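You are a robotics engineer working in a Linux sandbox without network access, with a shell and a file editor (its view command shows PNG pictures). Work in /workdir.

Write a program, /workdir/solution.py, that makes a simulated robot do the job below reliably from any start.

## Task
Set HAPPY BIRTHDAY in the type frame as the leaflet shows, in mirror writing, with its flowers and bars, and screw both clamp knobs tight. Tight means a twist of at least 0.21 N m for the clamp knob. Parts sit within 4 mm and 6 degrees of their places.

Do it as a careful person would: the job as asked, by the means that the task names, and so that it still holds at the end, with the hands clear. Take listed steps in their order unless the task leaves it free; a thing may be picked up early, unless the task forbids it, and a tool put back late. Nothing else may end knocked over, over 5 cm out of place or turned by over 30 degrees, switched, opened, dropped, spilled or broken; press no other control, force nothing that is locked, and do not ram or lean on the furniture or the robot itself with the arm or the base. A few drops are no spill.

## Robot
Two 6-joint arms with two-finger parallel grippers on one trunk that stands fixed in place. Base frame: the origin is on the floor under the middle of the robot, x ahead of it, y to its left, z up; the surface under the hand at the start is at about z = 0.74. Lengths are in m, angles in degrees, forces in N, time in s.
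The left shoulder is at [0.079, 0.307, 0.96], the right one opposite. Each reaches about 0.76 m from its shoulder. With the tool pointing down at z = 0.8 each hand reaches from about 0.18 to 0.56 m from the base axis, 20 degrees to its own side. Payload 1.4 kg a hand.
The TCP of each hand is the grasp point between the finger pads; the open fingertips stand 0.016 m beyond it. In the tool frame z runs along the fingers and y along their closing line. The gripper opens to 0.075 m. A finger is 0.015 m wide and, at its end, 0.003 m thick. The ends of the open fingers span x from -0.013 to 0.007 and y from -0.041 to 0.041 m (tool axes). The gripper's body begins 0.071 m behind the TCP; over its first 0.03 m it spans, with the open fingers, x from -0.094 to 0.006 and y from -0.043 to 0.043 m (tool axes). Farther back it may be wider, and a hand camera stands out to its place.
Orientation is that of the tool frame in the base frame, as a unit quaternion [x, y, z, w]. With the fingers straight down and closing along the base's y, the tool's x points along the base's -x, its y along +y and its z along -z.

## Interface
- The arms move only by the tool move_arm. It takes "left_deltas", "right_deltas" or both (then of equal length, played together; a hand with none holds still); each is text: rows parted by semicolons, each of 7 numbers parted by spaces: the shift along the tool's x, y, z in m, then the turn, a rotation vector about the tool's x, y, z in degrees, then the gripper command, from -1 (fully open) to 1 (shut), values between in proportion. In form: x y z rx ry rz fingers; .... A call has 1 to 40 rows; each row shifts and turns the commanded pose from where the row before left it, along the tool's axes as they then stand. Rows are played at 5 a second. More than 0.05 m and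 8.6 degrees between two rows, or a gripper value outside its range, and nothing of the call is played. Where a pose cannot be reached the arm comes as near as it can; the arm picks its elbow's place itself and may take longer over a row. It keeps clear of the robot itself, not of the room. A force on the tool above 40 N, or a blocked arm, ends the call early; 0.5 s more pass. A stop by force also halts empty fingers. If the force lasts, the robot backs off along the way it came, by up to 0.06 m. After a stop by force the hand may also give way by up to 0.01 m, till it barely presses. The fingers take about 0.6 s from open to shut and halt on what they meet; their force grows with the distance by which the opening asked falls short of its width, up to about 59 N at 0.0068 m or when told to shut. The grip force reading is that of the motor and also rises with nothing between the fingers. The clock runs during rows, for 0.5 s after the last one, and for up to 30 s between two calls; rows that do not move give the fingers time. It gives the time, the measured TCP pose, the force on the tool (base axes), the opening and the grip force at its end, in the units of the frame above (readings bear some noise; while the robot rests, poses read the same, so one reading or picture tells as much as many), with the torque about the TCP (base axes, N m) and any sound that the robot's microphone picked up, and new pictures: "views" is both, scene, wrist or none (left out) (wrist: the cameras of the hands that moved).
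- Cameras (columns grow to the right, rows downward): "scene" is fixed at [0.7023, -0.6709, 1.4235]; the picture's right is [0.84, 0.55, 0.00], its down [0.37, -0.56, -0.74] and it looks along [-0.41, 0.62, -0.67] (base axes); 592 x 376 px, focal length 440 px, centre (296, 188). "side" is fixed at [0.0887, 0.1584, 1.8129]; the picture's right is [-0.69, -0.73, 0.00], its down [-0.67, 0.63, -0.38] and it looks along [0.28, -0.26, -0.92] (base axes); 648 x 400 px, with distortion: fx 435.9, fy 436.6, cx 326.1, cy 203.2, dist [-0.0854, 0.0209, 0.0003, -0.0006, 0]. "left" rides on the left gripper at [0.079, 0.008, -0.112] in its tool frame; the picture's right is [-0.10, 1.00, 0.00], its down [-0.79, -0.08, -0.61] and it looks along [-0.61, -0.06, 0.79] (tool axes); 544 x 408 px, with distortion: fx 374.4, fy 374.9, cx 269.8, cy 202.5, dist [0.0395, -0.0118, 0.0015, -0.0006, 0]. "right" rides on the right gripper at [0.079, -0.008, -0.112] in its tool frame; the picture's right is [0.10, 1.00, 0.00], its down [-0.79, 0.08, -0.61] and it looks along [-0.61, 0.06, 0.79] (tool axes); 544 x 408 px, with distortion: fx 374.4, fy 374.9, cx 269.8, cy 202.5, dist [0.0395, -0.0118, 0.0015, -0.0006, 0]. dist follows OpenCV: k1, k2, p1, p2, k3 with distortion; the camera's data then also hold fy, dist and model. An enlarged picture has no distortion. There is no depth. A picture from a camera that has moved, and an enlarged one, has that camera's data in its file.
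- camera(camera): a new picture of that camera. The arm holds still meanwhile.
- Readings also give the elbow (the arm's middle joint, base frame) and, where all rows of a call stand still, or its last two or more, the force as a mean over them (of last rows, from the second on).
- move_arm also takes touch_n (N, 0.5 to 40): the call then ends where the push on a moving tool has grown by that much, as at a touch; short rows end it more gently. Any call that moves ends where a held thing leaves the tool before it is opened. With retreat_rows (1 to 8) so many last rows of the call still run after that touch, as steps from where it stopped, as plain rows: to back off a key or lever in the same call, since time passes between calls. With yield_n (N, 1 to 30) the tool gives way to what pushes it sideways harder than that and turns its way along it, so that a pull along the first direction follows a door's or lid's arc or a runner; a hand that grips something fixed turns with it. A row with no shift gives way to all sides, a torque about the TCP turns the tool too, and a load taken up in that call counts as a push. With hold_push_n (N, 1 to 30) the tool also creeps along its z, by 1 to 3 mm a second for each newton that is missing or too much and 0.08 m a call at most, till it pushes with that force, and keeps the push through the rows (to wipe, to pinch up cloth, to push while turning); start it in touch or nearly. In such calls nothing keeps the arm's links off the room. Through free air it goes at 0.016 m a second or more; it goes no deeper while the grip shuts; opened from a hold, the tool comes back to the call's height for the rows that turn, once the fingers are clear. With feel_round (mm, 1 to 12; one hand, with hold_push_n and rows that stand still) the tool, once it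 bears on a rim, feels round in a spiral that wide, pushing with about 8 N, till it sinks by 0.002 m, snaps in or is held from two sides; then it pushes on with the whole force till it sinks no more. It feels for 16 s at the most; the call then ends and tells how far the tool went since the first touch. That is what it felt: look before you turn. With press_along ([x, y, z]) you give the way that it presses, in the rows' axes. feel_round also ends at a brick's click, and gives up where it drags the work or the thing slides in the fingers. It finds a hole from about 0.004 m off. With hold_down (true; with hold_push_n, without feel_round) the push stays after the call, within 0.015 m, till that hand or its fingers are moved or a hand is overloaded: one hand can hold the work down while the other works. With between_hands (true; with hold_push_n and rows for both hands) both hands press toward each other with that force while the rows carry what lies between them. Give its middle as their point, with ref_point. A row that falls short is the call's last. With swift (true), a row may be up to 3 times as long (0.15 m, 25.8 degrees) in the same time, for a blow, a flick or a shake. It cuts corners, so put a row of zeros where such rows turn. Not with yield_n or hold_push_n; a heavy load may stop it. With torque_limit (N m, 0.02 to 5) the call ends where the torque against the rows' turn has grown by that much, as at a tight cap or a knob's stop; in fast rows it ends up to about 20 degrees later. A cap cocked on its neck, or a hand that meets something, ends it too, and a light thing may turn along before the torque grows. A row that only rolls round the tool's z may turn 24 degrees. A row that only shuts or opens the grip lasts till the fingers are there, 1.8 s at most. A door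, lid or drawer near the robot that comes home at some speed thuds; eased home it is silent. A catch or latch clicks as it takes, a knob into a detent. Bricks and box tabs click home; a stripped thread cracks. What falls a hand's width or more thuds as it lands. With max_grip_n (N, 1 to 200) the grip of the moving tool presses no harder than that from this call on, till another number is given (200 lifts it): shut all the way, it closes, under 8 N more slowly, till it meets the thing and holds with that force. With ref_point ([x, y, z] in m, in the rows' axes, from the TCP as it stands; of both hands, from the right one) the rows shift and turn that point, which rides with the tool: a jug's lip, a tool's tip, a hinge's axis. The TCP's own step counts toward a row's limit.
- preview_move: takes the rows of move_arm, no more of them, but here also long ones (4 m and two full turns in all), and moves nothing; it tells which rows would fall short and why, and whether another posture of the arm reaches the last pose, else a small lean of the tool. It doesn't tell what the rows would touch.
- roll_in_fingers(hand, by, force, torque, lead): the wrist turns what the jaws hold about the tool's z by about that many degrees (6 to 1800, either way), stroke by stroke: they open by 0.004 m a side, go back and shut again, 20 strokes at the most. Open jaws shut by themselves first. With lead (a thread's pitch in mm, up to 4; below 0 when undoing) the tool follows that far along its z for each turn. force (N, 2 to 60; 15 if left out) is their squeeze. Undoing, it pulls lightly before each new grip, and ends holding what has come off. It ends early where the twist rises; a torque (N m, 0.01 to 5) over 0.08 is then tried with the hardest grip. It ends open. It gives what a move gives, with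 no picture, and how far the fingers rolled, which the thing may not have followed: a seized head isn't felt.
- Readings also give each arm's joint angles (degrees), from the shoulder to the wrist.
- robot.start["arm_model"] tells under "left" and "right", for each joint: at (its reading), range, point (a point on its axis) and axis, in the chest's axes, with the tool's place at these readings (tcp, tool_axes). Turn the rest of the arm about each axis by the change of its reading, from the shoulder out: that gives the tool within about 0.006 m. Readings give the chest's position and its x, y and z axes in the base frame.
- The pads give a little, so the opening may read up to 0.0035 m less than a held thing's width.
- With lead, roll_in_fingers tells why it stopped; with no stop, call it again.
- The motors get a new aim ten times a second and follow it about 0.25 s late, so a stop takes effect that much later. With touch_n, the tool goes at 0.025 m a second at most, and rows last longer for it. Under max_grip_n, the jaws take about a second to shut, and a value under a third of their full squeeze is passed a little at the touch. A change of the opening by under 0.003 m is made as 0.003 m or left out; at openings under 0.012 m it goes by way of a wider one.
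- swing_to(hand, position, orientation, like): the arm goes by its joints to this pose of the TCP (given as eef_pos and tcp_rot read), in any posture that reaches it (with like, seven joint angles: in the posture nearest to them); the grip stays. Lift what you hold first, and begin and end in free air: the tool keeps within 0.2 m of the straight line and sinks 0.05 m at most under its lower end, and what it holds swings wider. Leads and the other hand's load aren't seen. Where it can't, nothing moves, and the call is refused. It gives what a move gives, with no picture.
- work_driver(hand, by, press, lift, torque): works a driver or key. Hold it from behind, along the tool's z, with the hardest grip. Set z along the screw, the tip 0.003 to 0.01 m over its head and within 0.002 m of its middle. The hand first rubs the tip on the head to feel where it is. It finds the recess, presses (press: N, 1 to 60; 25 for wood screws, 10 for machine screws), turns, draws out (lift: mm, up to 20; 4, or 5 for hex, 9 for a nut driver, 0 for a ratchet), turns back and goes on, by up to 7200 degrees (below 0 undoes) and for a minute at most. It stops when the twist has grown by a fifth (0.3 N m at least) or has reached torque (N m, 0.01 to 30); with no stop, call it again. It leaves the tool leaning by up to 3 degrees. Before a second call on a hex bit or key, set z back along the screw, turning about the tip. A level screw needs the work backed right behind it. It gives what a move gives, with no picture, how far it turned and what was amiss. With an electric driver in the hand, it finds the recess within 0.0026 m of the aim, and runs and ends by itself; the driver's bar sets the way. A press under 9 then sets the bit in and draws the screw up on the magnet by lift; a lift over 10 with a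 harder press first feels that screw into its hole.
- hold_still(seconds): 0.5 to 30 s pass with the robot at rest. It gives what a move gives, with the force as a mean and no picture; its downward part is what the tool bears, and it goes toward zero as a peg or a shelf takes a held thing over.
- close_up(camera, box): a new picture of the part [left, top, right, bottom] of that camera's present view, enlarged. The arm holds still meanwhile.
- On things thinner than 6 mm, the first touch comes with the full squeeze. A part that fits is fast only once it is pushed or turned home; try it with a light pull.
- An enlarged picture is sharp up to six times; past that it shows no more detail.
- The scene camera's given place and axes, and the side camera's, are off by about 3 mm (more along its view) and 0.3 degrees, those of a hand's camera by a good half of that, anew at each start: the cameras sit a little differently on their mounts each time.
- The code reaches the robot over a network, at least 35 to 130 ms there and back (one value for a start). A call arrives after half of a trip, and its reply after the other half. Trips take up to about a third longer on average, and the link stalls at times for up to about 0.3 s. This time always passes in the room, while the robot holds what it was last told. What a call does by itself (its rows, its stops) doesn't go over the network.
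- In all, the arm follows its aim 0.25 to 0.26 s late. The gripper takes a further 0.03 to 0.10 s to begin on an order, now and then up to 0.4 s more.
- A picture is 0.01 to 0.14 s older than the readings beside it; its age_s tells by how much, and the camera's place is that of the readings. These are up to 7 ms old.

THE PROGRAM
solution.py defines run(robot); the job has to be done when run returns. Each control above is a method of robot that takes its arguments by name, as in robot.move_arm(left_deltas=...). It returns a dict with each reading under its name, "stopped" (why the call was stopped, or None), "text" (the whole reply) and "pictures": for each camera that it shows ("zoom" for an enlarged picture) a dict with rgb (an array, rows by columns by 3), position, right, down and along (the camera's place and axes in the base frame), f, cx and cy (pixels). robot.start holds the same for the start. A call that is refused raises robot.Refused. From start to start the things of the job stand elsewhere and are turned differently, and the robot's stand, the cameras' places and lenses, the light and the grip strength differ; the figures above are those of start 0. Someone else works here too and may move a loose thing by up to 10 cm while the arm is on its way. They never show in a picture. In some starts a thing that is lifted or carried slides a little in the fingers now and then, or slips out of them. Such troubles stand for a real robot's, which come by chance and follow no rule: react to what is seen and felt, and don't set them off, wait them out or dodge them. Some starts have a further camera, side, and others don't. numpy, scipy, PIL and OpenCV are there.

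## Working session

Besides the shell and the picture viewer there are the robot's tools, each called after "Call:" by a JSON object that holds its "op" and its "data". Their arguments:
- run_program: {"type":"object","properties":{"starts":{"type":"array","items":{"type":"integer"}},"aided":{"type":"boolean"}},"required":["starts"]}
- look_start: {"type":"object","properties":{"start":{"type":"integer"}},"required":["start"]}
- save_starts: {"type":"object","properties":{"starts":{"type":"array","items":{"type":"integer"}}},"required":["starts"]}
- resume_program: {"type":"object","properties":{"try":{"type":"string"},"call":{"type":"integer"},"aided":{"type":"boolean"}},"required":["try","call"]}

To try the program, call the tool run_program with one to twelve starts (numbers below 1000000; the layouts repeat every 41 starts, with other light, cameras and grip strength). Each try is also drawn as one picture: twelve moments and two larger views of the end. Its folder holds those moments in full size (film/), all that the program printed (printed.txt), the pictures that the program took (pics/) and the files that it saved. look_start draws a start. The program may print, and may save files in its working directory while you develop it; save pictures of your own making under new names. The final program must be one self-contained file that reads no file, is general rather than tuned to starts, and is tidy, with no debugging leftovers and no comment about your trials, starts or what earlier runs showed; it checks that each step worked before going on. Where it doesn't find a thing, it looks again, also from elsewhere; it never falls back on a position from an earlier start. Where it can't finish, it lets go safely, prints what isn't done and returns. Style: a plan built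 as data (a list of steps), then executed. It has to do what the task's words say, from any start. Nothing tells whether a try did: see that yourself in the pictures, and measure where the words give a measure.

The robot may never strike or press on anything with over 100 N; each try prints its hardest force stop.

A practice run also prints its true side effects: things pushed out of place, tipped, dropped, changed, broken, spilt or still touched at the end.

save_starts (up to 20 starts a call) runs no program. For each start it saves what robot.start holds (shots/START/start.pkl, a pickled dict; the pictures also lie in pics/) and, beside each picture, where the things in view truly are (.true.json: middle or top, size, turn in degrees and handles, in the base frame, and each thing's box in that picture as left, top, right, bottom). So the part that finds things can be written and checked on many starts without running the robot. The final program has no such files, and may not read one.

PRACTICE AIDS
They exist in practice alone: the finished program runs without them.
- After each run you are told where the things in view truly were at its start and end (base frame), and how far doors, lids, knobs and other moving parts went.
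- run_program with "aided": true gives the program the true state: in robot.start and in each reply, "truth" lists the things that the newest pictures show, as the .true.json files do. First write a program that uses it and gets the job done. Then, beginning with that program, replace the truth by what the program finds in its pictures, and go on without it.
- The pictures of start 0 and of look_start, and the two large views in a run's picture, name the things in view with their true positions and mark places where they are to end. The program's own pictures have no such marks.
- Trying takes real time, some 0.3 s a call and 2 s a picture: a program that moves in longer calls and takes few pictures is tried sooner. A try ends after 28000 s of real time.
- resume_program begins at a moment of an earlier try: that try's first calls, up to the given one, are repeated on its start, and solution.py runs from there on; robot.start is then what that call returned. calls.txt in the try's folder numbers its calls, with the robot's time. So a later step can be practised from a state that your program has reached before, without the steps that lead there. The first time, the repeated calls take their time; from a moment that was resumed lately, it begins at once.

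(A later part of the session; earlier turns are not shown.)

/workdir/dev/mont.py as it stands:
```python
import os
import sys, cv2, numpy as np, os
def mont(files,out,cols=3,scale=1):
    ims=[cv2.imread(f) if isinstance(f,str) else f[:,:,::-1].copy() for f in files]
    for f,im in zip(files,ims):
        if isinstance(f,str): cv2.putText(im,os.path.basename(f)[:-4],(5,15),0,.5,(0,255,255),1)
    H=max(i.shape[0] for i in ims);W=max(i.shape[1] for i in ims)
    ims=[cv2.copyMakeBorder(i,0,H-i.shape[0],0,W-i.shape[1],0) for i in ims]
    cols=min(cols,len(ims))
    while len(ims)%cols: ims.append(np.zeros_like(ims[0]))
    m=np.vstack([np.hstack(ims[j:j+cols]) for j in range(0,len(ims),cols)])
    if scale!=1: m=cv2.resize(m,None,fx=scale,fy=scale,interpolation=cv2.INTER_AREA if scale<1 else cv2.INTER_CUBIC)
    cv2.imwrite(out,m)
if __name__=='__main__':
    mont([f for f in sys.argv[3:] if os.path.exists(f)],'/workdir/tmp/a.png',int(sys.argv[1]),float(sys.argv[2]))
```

Call:
{"op": "run_program", "data": {"starts": [72,73,74,75,76,77,78,79,80,81,97,99], "aided": true}}

```text
start 72: the program ran to its end; ended at 1607 s after 805 calls; force stops 0; side effects: none; picture: runs/060_start72/film.png
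truly, at the start (base frame, m): flower type block middle [0.357, -0.212, 0.752], turned 28.0 degrees; letter h type block middle [0.567, -0.27, 0.752], turned 161.0 degrees; letter a type block middle [0.279, 0.3, 0.752], turned 123.0 degrees; letter p type block middle [0.555, 0.089, 0.752], turned 152.0 degrees; letter p type block middle [0.314, -0.288, 0.752], turned -107.0 degrees; letter y type block middle [0.588, 0.237, 0.752], turned -79.0 degrees; flower type block middle [0.256, 0.039, 0.752], turned -101.0 degrees; letter b type block middle [0.339, 0.173, 0.752], turned -47.0 degrees; letter i type block middle [0.247, -0.021, 0.752], turned 6.0 degrees; letter r type block middle [0.336, 0.267, 0.752], turned 118.0 degrees; letter t type block middle [0.429, -0.188, 0.752], turned 20.0 degrees; letter h type block middle [0.402, 0.396, 0.752], turned -114.0 degrees; letter d type block middle [0.487, -0.156, 0.752], turned 21.0 degrees; letter a type block middle [0.556, 0.143, 0.752], turned -52.0 degrees; letter y type block middle [0.292, -0.241, 0.752], turned 60.0 degrees; spacing bar middle [0.235, 0.168, 0.747], turned 87.0 degrees
truly, at the end (base frame, m): flower type block middle [0.458, 0.067, 0.758], turned 90.0 degrees; letter h type block middle [0.458, -0.044, 0.758], turned -90.0 degrees; letter a type block middle [0.41, 0.045, 0.758], turned -90.0 degrees; letter p type block middle [0.458, 0.02, 0.758], turned -90.0 degrees; letter p type block middle [0.458, 0.001, 0.758], turned -90.0 degrees; letter y type block middle [0.458, 0.041, 0.758], turned -90.0 degrees; flower type block middle [0.458, -0.068, 0.758], turned -90.0 degrees; letter b type block middle [0.41, -0.072, 0.758], turned -90.0 degrees; letter i type block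 middle [0.41, -0.056, 0.758], turned -90.0 degrees; letter r type block middle [0.41, -0.039, 0.758], turned -90.0 degrees; letter t type block middle [0.41, -0.019, 0.758], turned -90.0 degrees; letter h type block middle [0.41, 0.001, 0.758], turned 90.0 degrees; letter d type block middle [0.41, 0.022, 0.758], turned -90.0 degrees; letter a type block middle [0.458, -0.021, 0.758], turned -90.0 degrees; letter y type block middle [0.41, 0.068, 0.758], turned -90.0 degrees; spacing bar middle [0.434, 0.0, 0.753], turned 90.0 degrees
The type is set and both knobs are tight: their twist reads 0.41 and 0.41 N m.
1602 s

start 73: the program ran to its end; ended at 1516 s after 777 calls; force stops 0; side effects: none; picture: runs/060_start73/film.png
truly, at the start (base frame, m): flower type block middle [0.543, 0.008, 0.752], turned -133.0 degrees; letter h type block middle [0.382, -0.232, 0.752], turned 147.0 degrees; letter a type block middle [0.464, 0.413, 0.752], turned -88.0 degrees; letter p type block middle [0.436, -0.235, 0.752], turned -126.0 degrees; letter p type block middle [0.266, -0.306, 0.752], turned -27.0 degrees; letter y type block middle [0.278, 0.4, 0.752], turned -32.0 degrees; flower type block middle [0.279, 0.083, 0.752], turned 72.0 degrees; letter b type block middle [0.271, 0.255, 0.752], turned -153.0 degrees; letter i type block middle [0.269, -0.255, 0.752], turned 109.0 degrees; letter r type block middle [0.468, 0.29, 0.752], turned 71.0 degrees; letter t type block middle [0.486, -0.048, 0.752], turned 176.0 degrees; letter h type block middle [0.618, 0.415, 0.752], turned 137.0 degrees; letter d type block middle [0.39, -0.16, 0.752], turned -69.0 degrees; letter a type block middle [0.55, 0.209, 0.752], turned -27.0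 degrees; letter y type block middle [0.61, -0.215, 0.752], turned 94.0 degrees; spacing bar middle [0.509, 0.505, 0.747], turned -26.0 degrees
truly, at the end (base frame, m): flower type block middle [0.458, 0.167, 0.758], turned -90.0 degrees; letter h type block middle [0.458, 0.056, 0.758], turned -90.0 degrees; letter a type block middle [0.458, 0.079, 0.758], turned -90.0 degrees; letter p type block middle [0.458, 0.101, 0.758], turned -90.0 degrees; letter p type block middle [0.458, 0.12, 0.758], turned -90.0 degrees; letter y type block middle [0.458, 0.141, 0.758], turned -90.0 degrees; flower type block middle [0.458, 0.032, 0.758], turned 90.0 degrees; letter b type block middle [0.41, 0.028, 0.758], turned -90.0 degrees; letter i type block middle [0.41, 0.044, 0.758], turned 90.0 degrees; letter r type block middle [0.41, 0.061, 0.758], turned -90.0 degrees; letter t type block middle [0.41, 0.081, 0.758], turned -90.0 degrees; letter h type block middle [0.41, 0.101, 0.758], turned 90.0 degrees; letter d type block middle [0.41, 0.122, 0.758], turned -90.0 degrees; letter a type block middle [0.41, 0.145, 0.758], turned -90.0 degrees; letter y type block middle [0.41, 0.168, 0.758], turned -90.0 degrees; spacing bar middle [0.434, 0.099, 0.753], turned -90.0 degrees
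The type is set and both knobs are tight: their twist reads 0.55 and 0.41 N m.
1525 s

start 74: the program ran to its end; ended at 1561 s after 798 calls; force stops 0; side effects: none; picture: runs/060_start74/film.png
truly, at the start (base frame, m): flower type block middle [0.303, -0.284, 0.752], turned -176.0 degrees; letter h type block middle [0.601, -0.167, 0.752], turned -130.0 degrees; letter a type block middle [0.269, 0.342, 0.752], turned -35.0 degrees; letter p type block middle [0.397, -0.181, 0.752], turned 127.0 degrees; letter p type block middle [0.346, -0.226, 0.752], turned -137.0 degrees; letter y type block middle [0.249, 0.172, 0.752], turned -121.0 degrees; flower type block middle [0.364, 0.201, 0.752], turned 179.0 degrees; letter b type block middle [0.386, 0.292, 0.752], turned -52.0 degrees; letter i type block middle [0.458, -0.288, 0.752], turned 3.0 degrees; letter r type block middle [0.327, 0.346, 0.752], turned -129.0 degrees; letter t type block middle [0.528, -0.279, 0.752], turned -104.0 degrees; letter h type block middle [0.247, 0.445, 0.752], turned -6.0 degrees; letter d type block middle [0.529, -0.14, 0.752], turned 115.0 degrees; letter a type block middle [0.448, 0.433, 0.752], turned 139.0 degrees; letter y type block middle [0.234, -0.178, 0.752], turned 171.0 degrees; spacing bar middle [0.478, 0.295, 0.747], turned -90.0 degrees
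truly, at the end (base frame, m): flower type block middle [0.458, 0.116, 0.758], turned -90.0 degrees; letter h type block middle [0.458, 0.006, 0.758], turned -90.0 degrees; letter a type block middle [0.458, 0.029, 0.758], turned -90.0 degrees; letter p type block middle [0.458, 0.07, 0.758], turned -90.0 degrees; letter p type block middle [0.458, 0.051, 0.758], turned -90.0 degrees; letter y type block middle [0.458, 0.091, 0.758], turned -90.0 degrees; flower type block middle [0.458, -0.018, 0.758], turned 90.0 degrees; letter b type block middle [0.41, -0.022, 0.758], turned -90.0 degrees; letter i type block middle [0.41, -0.006, 0.758], turned 90.0 degrees; letter r type block middle [0.41, 0.011, 0.758], turned -90.0 degrees; letter t type block middle [0.41, 0.031, 0.758], turned -90.0 degrees; letter h type block middle [0.41, 0.051, 0.758], turned -90.0 degrees; letter d type block middle [0.41, 0.072, 0.758], turned -90.0 degrees; letter a type block middle [0.41, 0.095, 0.758], turned -90.0 degrees; letter y type block middle [0.41, 0.119, 0.758], turned -90.0 degrees; spacing bar middle [0.482, 0.05, 0.753], turned -90.0 degrees
The type is set and both knobs are tight: their twist reads 0.47 and 0.41 N m.
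1633 s

start 75: the program ran to its end; ended at 1511 s after 786 calls; force stops 0; side effects: none; picture: runs/060_start75/film.png
truly, at the start (base frame, m): flower type block middle [0.454, -0.218, 0.752], turned -85.0 degrees; letter h type block middle [0.555, -0.045, 0.752], turned -142.0 degrees; letter a type block middle [0.294, 0.442, 0.752], turned 171.0 degrees; letter p type block middle [0.278, -0.172, 0.752], turned -76.0 degrees; letter p type block middle [0.243, -0.062, 0.752], turned -140.0 degrees; letter y type block middle [0.225, 0.347, 0.752], turned 169.0 degrees; flower type block middle [0.284, 0.127, 0.752], turned -135.0 degrees; letter b type block middle [0.562, 0.081, 0.752], turned 55.0 degrees; letter i type block middle [0.239, 0.02, 0.752], turned -78.0 degrees; letter r type block middle [0.578, 0.131, 0.752], turned 163.0 degrees; letter t type block middle [0.373, -0.345, 0.752], turned 66.0 degrees; letter h type block middle [0.392, 0.396, 0.752], turned -70.0 degrees; letter d type block middle [0.325, -0.247, 0.752], turned -179.0 degrees; letter a type block middle [0.243, 0.189, 0.752], turned -79.0 degrees; letter y type block middle [0.387, -0.18, 0.752], turned -42.0 degrees; spacing bar middle [0.316, 0.279, 0.747], turned 75.0 degrees
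truly, at the end (base frame, m): flower type block middle [0.458, 0.117, 0.758], turned 90.0 degrees; letter h type block middle [0.458, 0.006, 0.758], turned -90.0 degrees; letter a type block middle [0.41, 0.095, 0.758], turned -90.0 degrees; letter p type block middle [0.458, 0.051, 0.758], turned -90.0 degrees; letter p type block middle [0.458, 0.07, 0.758], turned -90.0 degrees; letter y type block middle [0.41, 0.119, 0.758], turned -90.0 degrees; flower type block middle [0.458, -0.018, 0.758], turned -90.0 degrees; letter b type block middle [0.41, -0.022, 0.758], turned -90.0 degrees; letter i type block middle [0.41, -0.006, 0.758], turned -90.0 degrees; letter r type block middle [0.41, 0.011, 0.758], turned -90.0 degrees; letter t type block middle [0.41, 0.031, 0.758], turned -90.0 degrees; letter h type block middle [0.41, 0.051, 0.758], turned -90.0 degrees; letter d type block middle [0.41, 0.072, 0.758], turned -90.0 degrees; letter a type block middle [0.458, 0.029, 0.758], turned -90.0 degrees; letter y type block middle [0.458, 0.091, 0.758], turned -90.0 degrees; spacing bar middle [0.482, 0.05, 0.753], turned 90.0 degrees
The type is set and both knobs are tight: their twist reads 0.53 and 0.41 N m.
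1543 s

start 76: the program ran to its end; ended at 1423 s after 731 calls; force stops 0; side effects: none; picture: runs/060_start76/film.png
truly, at the start (base frame, m): flower type block middle [0.306, -0.26, 0.752], turned 16.0 degrees; letter h type block middle [0.404, -0.215, 0.752], turned -133.0 degrees; letter a type block middle [0.233, 0.113, 0.752], turned 109.0 degrees; letter p type block middle [0.329, -0.402, 0.752], turned -113.0 degrees; letter p type block middle [0.281, -0.31, 0.752], turned 57.0 degrees; letter y type block middle [0.242, 0.289, 0.752], turned 24.0 degrees; flower type block middle [0.523, 0.166, 0.752], turned 84.0 degrees; letter b type block middle [0.582, 0.364, 0.752], turned 74.0 degrees; letter i type block middle [0.285, -0.022, 0.752], turned -147.0 degrees; letter r type block middle [0.267, 0.167, 0.752], turned -5.0 degrees; letter t type block middle [0.482, -0.186, 0.752], turned -39.0 degrees; letter h type block middle [0.356, 0.305, 0.752], turned -168.0 degrees; letter d type block middle [0.332, -0.343, 0.752], turned 89.0 degrees; letter a type block middle [0.281, 0.407, 0.752], turned 52.0 degrees; letter y type block middle [0.288, -0.131, 0.752], turned 32.0 degrees; spacing bar middle [0.495, 0.331, 0.747], turned -90.0 degrees
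truly, at the end (base frame, m): flower type block middle [0.458, -0.068, 0.758], turned 90.0 degrees; letter h type block middle [0.458, -0.044, 0.758], turned -90.0 degrees; letter a type block middle [0.41, 0.045, 0.758], turned -90.0 degrees; letter p type block middle [0.458, 0.001, 0.758], turned -90.0 degrees; letter p type block middle [0.458, 0.02, 0.758], turned -90.0 degrees; letter y type block middle [0.41, 0.07, 0.758], turned -90.0 degrees; flower type block middle [0.458, 0.066, 0.758], turned 90.0 degrees; letter b type block middle [0.41, -0.072, 0.758], turned -90.0 degrees; letter i type block middle [0.41, -0.056, 0.758], turned -90.0 degrees; letter r type block middle [0.41, -0.039, 0.758], turned -90.0 degrees; letter t type block middle [0.41, -0.019, 0.758], turned -90.0 degrees; letter h type block middle [0.41, 0.001, 0.758], turned 90.0 degrees; letter d type block middle [0.41, 0.022, 0.758], turned -90.0 degrees; letter a type block middle [0.458, -0.02, 0.758], turned -90.0 degrees; letter y type block middle [0.458, 0.041, 0.758], turned -90.0 degrees; spacing bar middle [0.482, 0.0, 0.753], turned -90.0 degrees
The type is set and both knobs are tight: their twist reads 0.47 and 0.54 N m.
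1443 s

start 77: the program ran to its end; ended at 2062 s after 1037 calls; force stops 0; side effects: none; picture: runs/060_start77/film.png
truly, at the start (base frame, m): flower type block middle [0.325, 0.033, 0.752], turned 145.0 degrees; letter h type block middle [0.328, -0.067, 0.752], turned -150.0 degrees; letter a type block middle [0.347, 0.355, 0.752], turned -122.0 degrees; letter p type block middle [0.627, -0.109, 0.752], turned -93.0 degrees; letter p type block middle [0.35, -0.013, 0.752], turned 89.0 degrees; letter y type block middle [0.344, 0.111, 0.752], turned -37.0 degrees; flower type block middle [0.353, 0.427, 0.752], turned -151.0 degrees; letter b type block middle [0.607, 0.337, 0.752], turned -148.0 degrees; letter i type block middle [0.595, -0.23, 0.752], turned -155.0 degrees; letter r type block middle [0.4, 0.009, 0.752], turned 22.0 degrees; letter t type block middle [0.557, -0.142, 0.752], turned 177.0 degrees; letter h type block middle [0.472, 0.405, 0.752], turned 30.0 degrees; letter d type block middle [0.336, -0.183, 0.752], turned -23.0 degrees; letter a type block middle [0.388, 0.184, 0.752], turned -132.0 degrees; letter y type block middle [0.393, -0.198, 0.752], turned -144.0 degrees; spacing bar middle [0.67, 0.036, 0.747], turned -90.0 degrees
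truly, at the end (base frame, m): flower type block middle [0.558, -0.018, 0.758], turned -90.0 degrees; letter h type block middle [0.558, 0.006, 0.758], turned -90.0 degrees; letter a type block middle [0.51, 0.095, 0.758], turned -90.0 degrees; letter p type block middle [0.558, 0.07, 0.758], turned -90.0 degrees; letter p type block middle [0.558, 0.051, 0.758], turned -90.0 degrees; letter y type block middle [0.558, 0.091, 0.758], turned -90.0 degrees; flower type block middle [0.558, 0.117, 0.758], turned 90.0 degrees; letter b type block middle [0.51, -0.022, 0.758], turned -90.0 degrees; letter i type block middle [0.51, -0.006, 0.758], turned -90.0 degrees; letter r type block middle [0.51, 0.011, 0.758], turned -90.0 degrees; letter t type block middle [0.51, 0.031, 0.758], turned -90.0 degrees; letter h type block middle [0.51, 0.051, 0.758], turned -90.0 degrees; letter d type block middle [0.51, 0.072, 0.758], turned -90.0 degrees; letter a type block middle [0.558, 0.029, 0.758], turned -90.0 degrees; letter y type block middle [0.51, 0.118, 0.758], turned -90.0 degrees; spacing bar middle [0.582, 0.05, 0.753], turned -90.0 degrees
The type is set and both knobs are tight: their twist reads 0.46 and 0.47 N m.
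2046 s

start 78: the program ran to its end; ended at 1458 s after 773 calls; force stops 0; side effects: none; picture: runs/060_start78/film.png
truly, at the start (base frame, m): flower type block middle [0.401, -0.062, 0.752], turned 82.0 degrees; letter h type block middle [0.262, -0.284, 0.752], turned 69.0 degrees; letter a type block middle [0.349, 0.322, 0.752], turned -125.0 degrees; letter p type block middle [0.525, 0.117, 0.752], turned -103.0 degrees; letter p type block middle [0.208, -0.013, 0.752], turned -41.0 degrees; letter y type block middle [0.242, 0.175, 0.752], turned -117.0 degrees; flower type block middle [0.276, 0.238, 0.752], turned 41.0 degrees; letter b type block middle [0.291, 0.179, 0.752], turned 154.0 degrees; letter i type block middle [0.225, -0.107, 0.752], turned -2.0 degrees; letter r type block middle [0.248, 0.108, 0.752], turned 52.0 degrees; letter t type block middle [0.31, 0.125, 0.752], turned 3.0 degrees; letter h type block middle [0.618, 0.354, 0.752], turned 13.0 degrees; letter d type block middle [0.311, -0.128, 0.752], turned 59.0 degrees; letter a type block middle [0.34, 0.484, 0.752], turned 4.0 degrees; letter y type block middle [0.509, -0.18, 0.752], turned 80.0 degrees; spacing bar middle [0.457, 0.377, 0.747], turned -89.0 degrees
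truly, at the end (base frame, m): flower type block middle [0.458, 0.166, 0.758], turned 90.0 degrees; letter h type block middle [0.41, 0.101, 0.758], turned 90.0 degrees; letter a type block middle [0.41, 0.145, 0.758], turned -90.0 degrees; letter p type block middle [0.458, 0.12, 0.758], turned -90.0 degrees; letter p type block middle [0.458, 0.101, 0.758], turned -90.0 degrees; letter y type block middle [0.458, 0.141, 0.758], turned -90.0 degrees; flower type block middle [0.458, 0.032, 0.758], turned -90.0 degrees; letter b type block middle [0.41, 0.028, 0.758], turned -90.0 degrees; letter i type block middle [0.41, 0.044, 0.758], turned 90.0 degrees; letter r type block middle [0.41, 0.061, 0.758], turned -90.0 degrees; letter t type block middle [0.41, 0.081, 0.758], turned -90.0 degrees; letter h type block middle [0.458, 0.057, 0.758], turned -90.0 degrees; letter d type block middle [0.41, 0.122, 0.758], turned -90.0 degrees; letter a type block middle [0.458, 0.08, 0.758], turned -90.0 degrees; letter y type block middle [0.41, 0.169, 0.758], turned -90.0 degrees; spacing bar middle [0.482, 0.101, 0.753], turned -90.0 degrees
The type is set and both knobs are tight: their twist reads 0.49 and 0.44 N m.
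1483 s

start 79: the program ran to its end; ended at 1596 s after 831 calls; force stops 0; side effects: none; picture: runs/060_start79/film.png
truly, at the start (base frame, m): flower type block middle [0.399, -0.169, 0.752], turned -72.0 degrees; letter h type block middle [0.669, -0.234, 0.752], turned 161.0 degrees; letter a type block middle [0.468, 0.409, 0.752], turned 20.0 degrees; letter p type block middle [0.267, -0.092, 0.752], turned -110.0 degrees; letter p type block middle [0.28, -0.248, 0.752], turned 116.0 degrees; letter y type block middle [0.38, 0.356, 0.752], turned -141.0 degrees; flower type block middle [0.311, 0.406, 0.752], turned 145.0 degrees; letter b type block middle [0.366, 0.2, 0.752], turned -125.0 degrees; letter i type block middle [0.395, -0.232, 0.752], turned 158.0 degrees; letter r type block middle [0.321, -0.025, 0.752], turned 127.0 degrees; letter t type block middle [0.307, 0.054, 0.752], turned 137.0 degrees; letter h type block middle [0.306, 0.178, 0.752], turned -141.0 degrees; letter d type block middle [0.379, -0.114, 0.752], turned 2.0 degrees; letter a type block middle [0.3, 0.111, 0.752], turned -116.0 degrees; letter y type block middle [0.611, 0.029, 0.752], turned -39.0 degrees; spacing bar middle [0.632, 0.382, 0.747], turned -170.0 degrees
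truly, at the end (base frame, m): flower type block middle [0.508, 0.116, 0.758], turned -90.0 degrees; letter h type block middle [0.46, 0.051, 0.758], turned -90.0 degrees; letter a type block middle [0.46, 0.095, 0.758], turned -90.0 degrees; letter p type block middle [0.508, 0.051, 0.758], turned -90.0 degrees; letter p type block middle [0.508, 0.07, 0.758], turned -90.0 degrees; letter y type block middle [0.508, 0.091, 0.758], turned -90.0 degrees; flower type block middle [0.508, -0.018, 0.758], turned 90.0 degrees; letter b type block middle [0.46, -0.022, 0.758], turned -90.0 degrees; letter i type block middle [0.46, -0.006, 0.758], turned -90.0 degrees; letter r type block middle [0.46, 0.011, 0.758], turned -90.0 degrees; letter t type block middle [0.46, 0.031, 0.758], turned -90.0 degrees; letter h type block middle [0.508, 0.006, 0.758], turned 90.0 degrees; letter d type block middle [0.46, 0.072, 0.758], turned -90.0 degrees; letter a type block middle [0.508, 0.029, 0.758], turned -90.0 degrees; letter y type block middle [0.46, 0.119, 0.758], turned -90.0 degrees; spacing bar middle [0.532, 0.05, 0.753], turned 90.0 degrees
The type is set and both knobs are tight: their twist reads 0.46 and 0.42 N m.
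1643 s

start 80: the program ran to its end; ended at 1779 s after 993 calls; force stops 0; side effects: none; picture: runs/060_start80/film.png
truly, at the start (base frame, m): flower type block middle [0.374, -0.186, 0.752], turned 148.0 degrees; letter h type block middle [0.711, 0.02, 0.752], turned -150.0 degrees; letter a type block middle [0.463, 0.108, 0.752], turned 178.0 degrees; letter p type block middle [0.348, 0.067, 0.752], turned 162.0 degrees; letter p type block middle [0.508, -0.068, 0.752], turned 4.0 degrees; letter y type block middle [0.402, 0.116, 0.752], turned -61.0 degrees; flower type block middle [0.435, 0.398, 0.752], turned 143.0 degrees; letter b type block middle [0.455, 0.459, 0.752], turned -161.0 degrees; letter i type block middle [0.511, -0.188, 0.752], turned -177.0 degrees; letter r type block middle [0.549, 0.357, 0.752], turned 173.0 degrees; letter t type block middle [0.708, -0.163, 0.752], turned 103.0 degrees; letter h type block middle [0.501, 0.346, 0.752], turned 91.0 degrees; letter d type block middle [0.433, -0.297, 0.752], turned -46.0 degrees; letter a type block middle [0.425, 0.209, 0.752], turned 77.0 degrees; letter y type block middle [0.417, 0.042, 0.752], turned 152.0 degrees; spacing bar middle [0.651, 0.334, 0.747], turned -95.0 degrees
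truly, at the end (base frame, m): flower type block middle [0.608, 0.166, 0.758], turned 90.0 degrees; letter h type block middle [0.56, 0.101, 0.758], turned 90.0 degrees; letter a type block middle [0.56, 0.145, 0.758], turned -90.0 degrees; letter p type block middle [0.608, 0.101, 0.758], turned -90.0 degrees; letter p type block middle [0.608, 0.12, 0.758], turned -90.0 degrees; letter y type block middle [0.608, 0.141, 0.758], turned -90.0 degrees; flower type block middle [0.608, 0.032, 0.758], turned 90.0 degrees; letter b type block middle [0.56, 0.028, 0.758], turned -90.0 degrees; letter i type block middle [0.56, 0.044, 0.758], turned -90.0 degrees; letter r type block middle [0.56, 0.061, 0.758], turned -90.0 degrees; letter t type block middle [0.56, 0.081, 0.758], turned -90.0 degrees; letter h type block middle [0.608, 0.056, 0.758], turned -90.0 degrees; letter d type block middle [0.56, 0.122, 0.758], turned -90.0 degrees; letter a type block middle [0.608, 0.079, 0.758], turned -90.0 degrees; letter y type block middle [0.56, 0.169, 0.758], turned -90.0 degrees; spacing bar middle [0.632, 0.1, 0.753], turned -90.0 degrees
The type is set and both knobs are tight: their twist reads 0.42 and 0.41 N m.
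1796 s

start 81: the program ran to its end; ended at 1825 s after 966 calls; force stops 0; side effects: none; picture: runs/060_start81/film.png
truly, at the start (base frame, m): flower type block middle [0.759, -0.179, 0.752], turned 92.0 degrees; letter h type block middle [0.72, -0.239, 0.752], turned 145.0 degrees; letter a type block middle [0.563, 0.219, 0.752], turned -90.0 degrees; letter p type block middle [0.364, -0.073, 0.752], turned -82.0 degrees; letter p type block middle [0.347, -0.019, 0.752], turned -36.0 degrees; letter y type block middle [0.451, 0.296, 0.752], turned 87.0 degrees; flower type block middle [0.336, 0.166, 0.752], turned 166.0 degrees; letter b type block middle [0.359, 0.298, 0.752], turned -110.0 degrees; letter i type block middle [0.385, -0.242, 0.752], turned -41.0 degrees; letter r type block middle [0.365, 0.045, 0.752], turned 171.0 degrees; letter t type block middle [0.655, -0.194, 0.752], turned -55.0 degrees; letter h type block middle [0.406, 0.205, 0.752], turned 147.0 degrees; letter d type block middle [0.481, -0.383, 0.752], turned -103.0 degrees; letter a type block middle [0.753, 0.363, 0.752], turned -8.0 degrees; letter y type block middle [0.332, -0.182, 0.752], turned -9.0 degrees; spacing bar middle [0.633, 0.466, 0.747], turned 52.0 degrees
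truly, at the end (base frame, m): flower type block middle [0.558, -0.018, 0.758], turned -90.0 degrees; letter h type block middle [0.51, 0.051, 0.758], turned -90.0 degrees; letter a type block middle [0.51, 0.095, 0.758], turned -90.0 degrees; letter p type block middle [0.558, 0.07, 0.758], turned -90.0 degrees; letter p type block middle [0.558, 0.051, 0.758], turned -90.0 degrees; letter y type block middle [0.558, 0.091, 0.758], turned -90.0 degrees; flower type block middle [0.558, 0.116, 0.758], turned 90.0 degrees; letter b type block middle [0.51, -0.022, 0.758], turned -90.0 degrees; letter i type block middle [0.51, -0.006, 0.758], turned 90.0 degrees; letter r type block middle [0.51, 0.011, 0.758], turned -90.0 degrees; letter t type block middle [0.51, 0.031, 0.758], turned -90.0 degrees; letter h type block middle [0.558, 0.006, 0.758], turned 90.0 degrees; letter d type block middle [0.51, 0.072, 0.758], turned -90.0 degrees; letter a type block middle [0.558, 0.029, 0.758], turned -90.0 degrees; letter y type block middle [0.51, 0.118, 0.758], turned -90.0 degrees; spacing bar middle [0.534, 0.05, 0.753], turned -90.0 degrees
The type is set and both knobs are tight: their twist reads 0.43 and 0.45 N m.
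1824 s

start 97: the program ran to its end; ended at 1454 s after 769 calls; force stops 0; side effects: none; picture: runs/060_start97/film.png
truly, at the start (base frame, m): flower type block middle [0.359, -0.4, 0.752], turned 25.0 degrees; letter h type block middle [0.351, -0.237, 0.752], turned 5.0 degrees; letter a type block middle [0.262, 0.352, 0.752], turned 96.0 degrees; letter p type block middle [0.44, -0.291, 0.752], turned -122.0 degrees; letter p type block middle [0.229, -0.194, 0.752], turned 45.0 degrees; letter y type block middle [0.424, 0.182, 0.752], turned -18.0 degrees; flower type block middle [0.229, 0.211, 0.752], turned -10.0 degrees; letter b type block middle [0.296, 0.079, 0.752], turned 165.0 degrees; letter i type block middle [0.491, -0.32, 0.752], turned 91.0 degrees; letter r type block middle [0.303, 0.283, 0.752], turned -124.0 degrees; letter t type block middle [0.334, -0.156, 0.752], turned 144.0 degrees; letter h type block middle [0.234, 0.084, 0.752], turned -18.0 degrees; letter d type block middle [0.524, -0.167, 0.752], turned 29.0 degrees; letter a type block middle [0.32, 0.207, 0.752], turned -152.0 degrees; letter y type block middle [0.277, -0.018, 0.752], turned 166.0 degrees; spacing bar middle [0.547, 0.113, 0.747], turned 97.0 degrees
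truly, at the end (base frame, m): flower type block middle [0.458, 0.116, 0.758], turned 90.0 degrees; letter h type block middle [0.41, 0.051, 0.758], turned 90.0 degrees; letter a type block middle [0.458, 0.029, 0.758], turned -90.0 degrees; letter p type block middle [0.458, 0.051, 0.758], turned -90.0 degrees; letter p type block middle [0.458, 0.07, 0.758], turned -90.0 degrees; letter y type block middle [0.458, 0.091, 0.758], turned -90.0 degrees; flower type block middle [0.458, -0.018, 0.758], turned -90.0 degrees; letter b type block middle [0.41, -0.022, 0.758], turned -90.0 degrees; letter i type block middle [0.41, -0.006, 0.758], turned -90.0 degrees; letter r type block middle [0.41, 0.011, 0.758], turned -90.0 degrees; letter t type block middle [0.41, 0.031, 0.758], turned -90.0 degrees; letter h type block middle [0.458, 0.006, 0.758], turned -90.0 degrees; letter d type block middle [0.41, 0.072, 0.758], turned -90.0 degrees; letter a type block middle [0.41, 0.095, 0.758], turned -90.0 degrees; letter y type block middle [0.41, 0.119, 0.758], turned -90.0 degrees; spacing bar middle [0.434, 0.05, 0.753], turned 90.0 degrees
The type is set and both knobs are tight: their twist reads 0.48 and 0.45 N m.
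1497 s

start 99: the program ran to its end; ended at 1700 s after 877 calls; force stops 0; side effects: none; picture: runs/060_start99/film.png
truly, at the start (base frame, m): flower type block middle [0.497, -0.182, 0.752], turned 149.0 degrees; letter h type block middle [0.66, -0.229, 0.752], turned -159.0 degrees; letter a type block middle [0.413, 0.241, 0.752], turned -21.0 degrees; letter p type block middle [0.349, 0.002, 0.752], turned 69.0 degrees; letter p type block middle [0.351, -0.194, 0.752], turned 50.0 degrees; letter y type block middle [0.327, 0.374, 0.752], turned -117.0 degrees; flower type block middle [0.333, 0.202, 0.752], turned -38.0 degrees; letter b type block middle [0.394, 0.071, 0.752], turned 145.0 degrees; letter i type block middle [0.484, -0.318, 0.752], turned -171.0 degrees; letter r type block middle [0.659, 0.121, 0.752], turned -16.0 degrees; letter t type block middle [0.415, -0.246, 0.752], turned -118.0 degrees; letter h type block middle [0.574, 0.219, 0.752], turned -110.0 degrees; letter d type block middle [0.656, -0.093, 0.752], turned -34.0 degrees; letter a type block middle [0.364, 0.307, 0.752], turned 86.0 degrees; letter y type block middle [0.439, -0.148, 0.752], turned -165.0 degrees; spacing bar middle [0.481, 0.461, 0.747], turned 65.0 degrees
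truly, at the end (base frame, m): flower type block middle [0.558, 0.117, 0.758], turned -90.0 degrees; letter h type block middle [0.51, 0.051, 0.758], turned -90.0 degrees; letter a type block middle [0.558, 0.03, 0.758], turned -90.0 degrees; letter p type block middle [0.558, 0.051, 0.758], turned -90.0 degrees; letter p type block middle [0.558, 0.07, 0.758], turned -90.0 degrees; letter y type block middle [0.558, 0.091, 0.758], turned -90.0 degrees; flower type block middle [0.558, -0.018, 0.758], turned -90.0 degrees; letter b type block middle [0.51, -0.022, 0.758], turned -90.0 degrees; letter i type block middle [0.51, -0.006, 0.758], turned -90.0 degrees; letter r type block middle [0.51, 0.011, 0.758], turned -90.0 degrees; letter t type block middle [0.51, 0.031, 0.758], turned -90.0 degrees; letter h type block middle [0.558, 0.007, 0.758], turned 90.0 degrees; letter d type block middle [0.51, 0.072, 0.758], turned -90.0 degrees; letter a type block middle [0.51, 0.095, 0.758], turned -90.0 degrees; letter y type block middle [0.51, 0.118, 0.758], turned -90.0 degrees; spacing bar middle [0.582, 0.05, 0.753], turned -90.0 degrees
The type is set and both knobs are tight: their twist reads 0.48 and 0.41 N m.
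1665 s
```

```bash
cd /workdir && cp tmp/solution_final_059.py solution.py && cat dev/t.sh && N=40 W=170 sh dev/t.sh 060
```

```text
#!/bin/sh
# troubles of all starts of a run
for d in /workdir/runs/$1_*; do echo "# $(basename $d) $(tail -1 $d/out.txt | cut -c1-11)"; grep -E "TROUBLE|REREAD|ENDS|proof|STOPPED|REFUSED|Error" $d/out.txt | sed 's/np.float64//g; s/TROUBLE //' | cut -c1-${W:-130} | head -${N:-12}; done
# 060_start72  802  1597 
 517   941 STOPPED move_arm stopped in row 6 (right hand): the held thing left the tool; the commanded pose is now the measured one
 517   941 lay the clamp bar the clamp slipped from the fingers 
 802  1597 proof [] []
# 060_start73  774  1506 
 774  1506 proof [('*', (-0.0), (1.5), (-0.1))] []
# 060_start74  795  1552 
 795  1552 proof [] []
# 060_start75  783  1504 
  95   238 set * of *HAPPY* the fingers did not close on the * 
 783  1504 proof [('*', (-0.3), (2.0), (0.1))] []
# 060_start76  728  1416 
   0     0 ENDS bar [-0.001 -0.     0.   ] 0.8850574712643678 0.9195402298850575 0.625 0.3125 77 80
   0     0 ENDS bar [ 0.002  0.    -0.   ] 0.9659090909090909 0.9772727272727273 0.625 0.25 85 86
 728  1416 proof [('Y', (-0.0), (2.0), (-0.0))] []
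# 060_start77 1034  2055 
   0     0 ENDS bar [-0.032  0.005 -0.001] 0.9259259259259259 0.926605504587156 1.0 0.25 75 101
   0     0 ENDS bar [-0.034  0.008 -0.   ] 0.8461538461538461 0.9428571428571428 1.0 0.1428571428571429 66 99
 112   303 fetch the parts behind the frame the fingers did not close on the bar 
   0     0 ENDS bar [-0.034 -0.    -0.   ] 0.6534653465346535 0.978021978021978 1.0 0.2142857142857143 66 89
   0     0 ENDS bar [-0.019  0.001 -0.001] 0.46153846153846156 0.8333333333333334 1.0 0.25 18 25
 246   576 set * of *HAPPY* the * does not lie flat in the frame 
1034  2055 proof [('*', (-0.2), (1.9), (-0.2)), ('clamp', (-1.6), (-0.6), (0.5))] []
# 060_start78  770  1451 
 316   545 set I of BIRTHDAY the I is not where it was 
 770  1451 proof [] []
# 060_start79  828  1589 
   0     0 REREAD B B -1 -0.12274057 [0.367 0.201]
 249   440 STOPPED move_arm stopped in row 8 (left hand): the held thing left the tool; the commanded pose is now the measured one
 249   440 lay spacing bar 2 the bar slipped from the fingers 
 828  1589 proof [] []
# 060_start80  990  1772 
   0     0 ENDS bar [-0.021  0.001 -0.001] 0.8 0.99 0.8 0.19999999999999996 80 99
 990  1772 proof [] []
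# 060_start81  963  1818 
 110   272 fetch the parts behind the frame the fingers did not close on the * 
 186   390 STOPPED move_arm stopped in row 7 (left hand): the held thing left the tool; the commanded pose is now the measured one
 186   390 lay spacing bar 1 the bar slipped from the fingers 
   0     0 ENDS clamp [-0.002 -0.     0.   ] 0.5769230769230769 0.6470588235294118 0.7 0.30000000000000004 30 33
 963  1818 proof [] []
# 060_start97  766  1444 
   0     0 ENDS bar [ 0.029  0.    -0.002] 0.7751937984496124 0.9305555555555556 0.8235294117647058 0.29166666666666663 100 134
   0     0 ENDS bar [0.002 0.    0.002] 0.6071428571428571 0.8214285714285714 0.6875 0.3125 17 23
 766  1444 proof [] []
# 060_start99  874  1691 
   0     0 REREAD B B -1 -0.10042435 [0.387 0.068]
 874  1691 proof [] []
```

```bash
cd /workdir && F=""; for d in runs/060_start*; do F="$F $(ls $d/pics/*.png | sort -V | tail -3 | sed -n '1p;3p' | tr '\n' ' ')"; done; python3 dev/mont.py 4 0.8 $F; for d in runs/060_start*; do echo "$(basename $d): $(grep -iE 'hang|knob.*(height|twist)' $d/out.txt | tail -3 | cut -c1-90 | tr '\n' '|')"; done
```

```text
060_start72:  479   868   hang -0.3| 497   902   hang -0.9| 556  1028   hang 1.0|
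060_start73:  483   868   hang -0.5| 502   904   hang -0.8| 528   952   hang 1.8|
060_start74:  489   911   hang -1.1| 510   940   hang 1.0| 536   986   hang 2.5|
060_start75:  499   884   hang -1.4| 523   929   hang -0.9| 540   957   hang 2.4|
060_start76:  435   763   hang -0.1| 457   800   hang -0.4| 483   848   hang 1.4|
060_start77:  705  1365   hang -1.0| 731  1404   hang 2.5| 759  1457   hang 1.6|
060_start78:  474   812   hang 0.3| 493   844   hang -0.2| 519   894   hang 1.1|
060_start79:  512   922   hang -0.7| 539   961   hang -0.0| 567  1010   hang 1.2|
060_start80:  640  1082   hang 0.2| 662  1117   hang 1.7| 851  1484   hang -0.0|
060_start81:  637  1149   hang -0.4| 664  1186   hang -0.3| 690  1234   hang 1.5|
060_start97:  456   797   hang -0.1| 478   834   hang -1.0| 505   883   hang 1.6|
060_start99:  542   981   hang -0.8| 564  1017   hang -0.4| 595  1077   hang 1.5|
```

View /workdir/tmp/a.png

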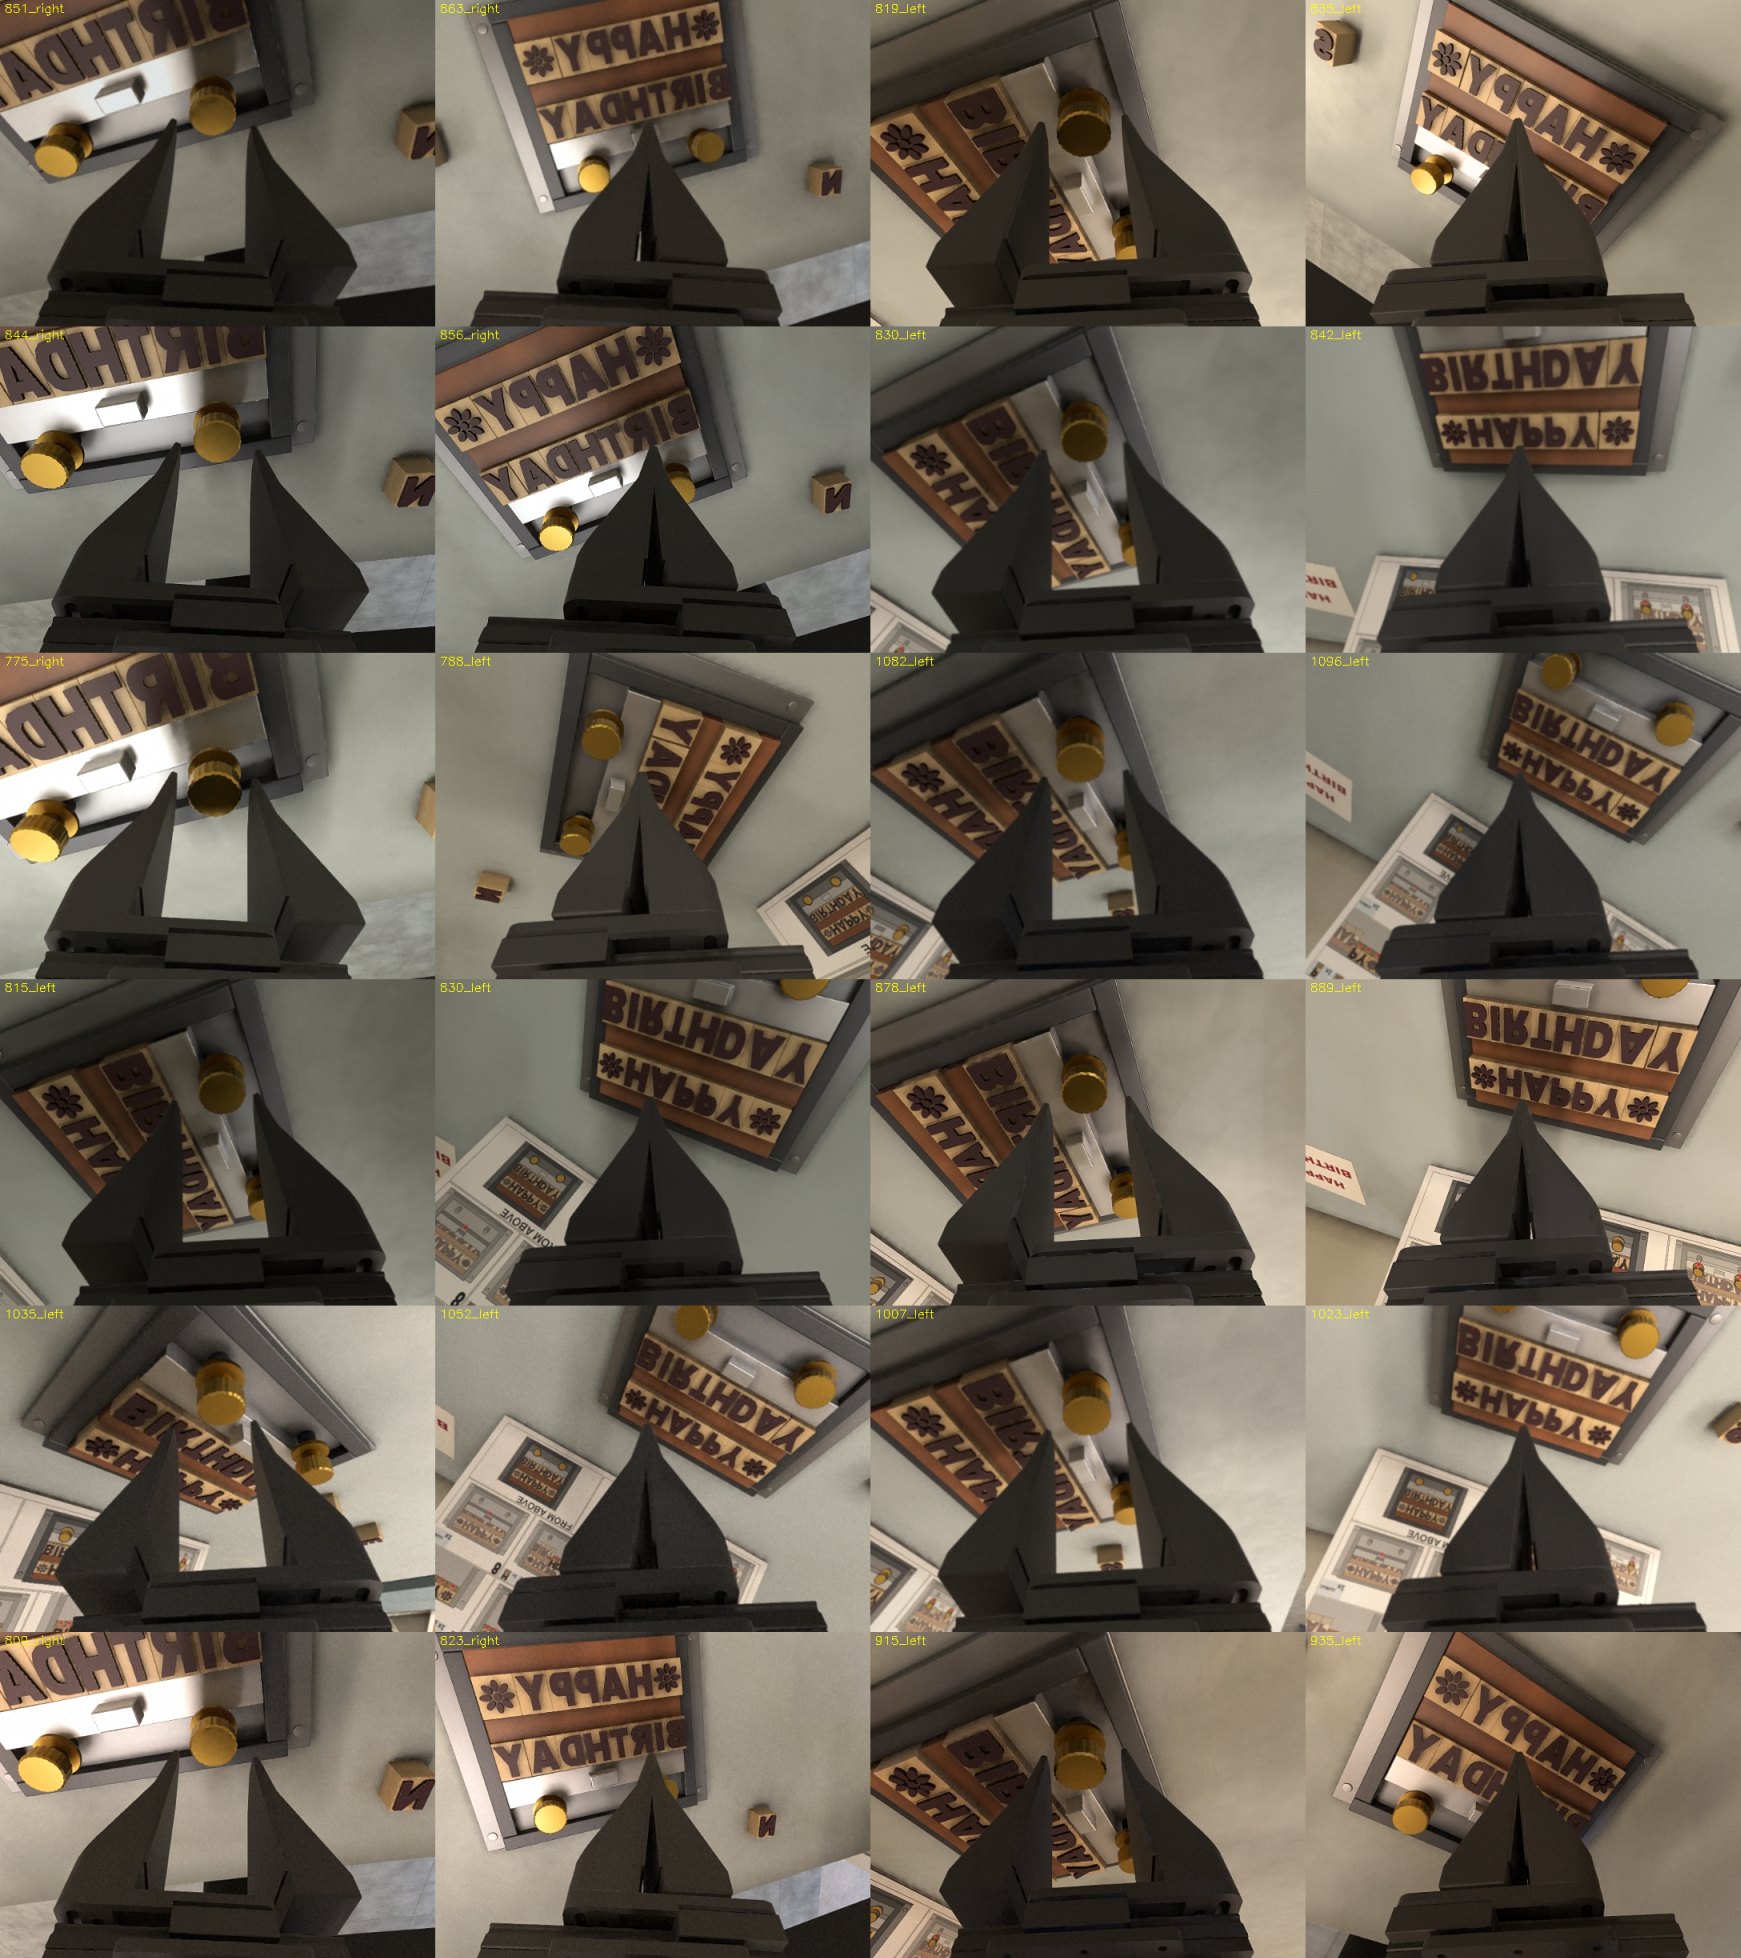

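```bash
cd /workdir && md5sum solution.py runs/059_start31/solution.py && ls runs | sed 's/.*start//' | sort -n | uniq | tail -8 | tr '\n' ' '
```

```text
8fd1ff9a327dcebf7ff86af386039311  solution.py
8fd1ff9a327dcebf7ff86af386039311  runs/059_start31/solution.py
92 93 94 95 96 97 98 99 
```

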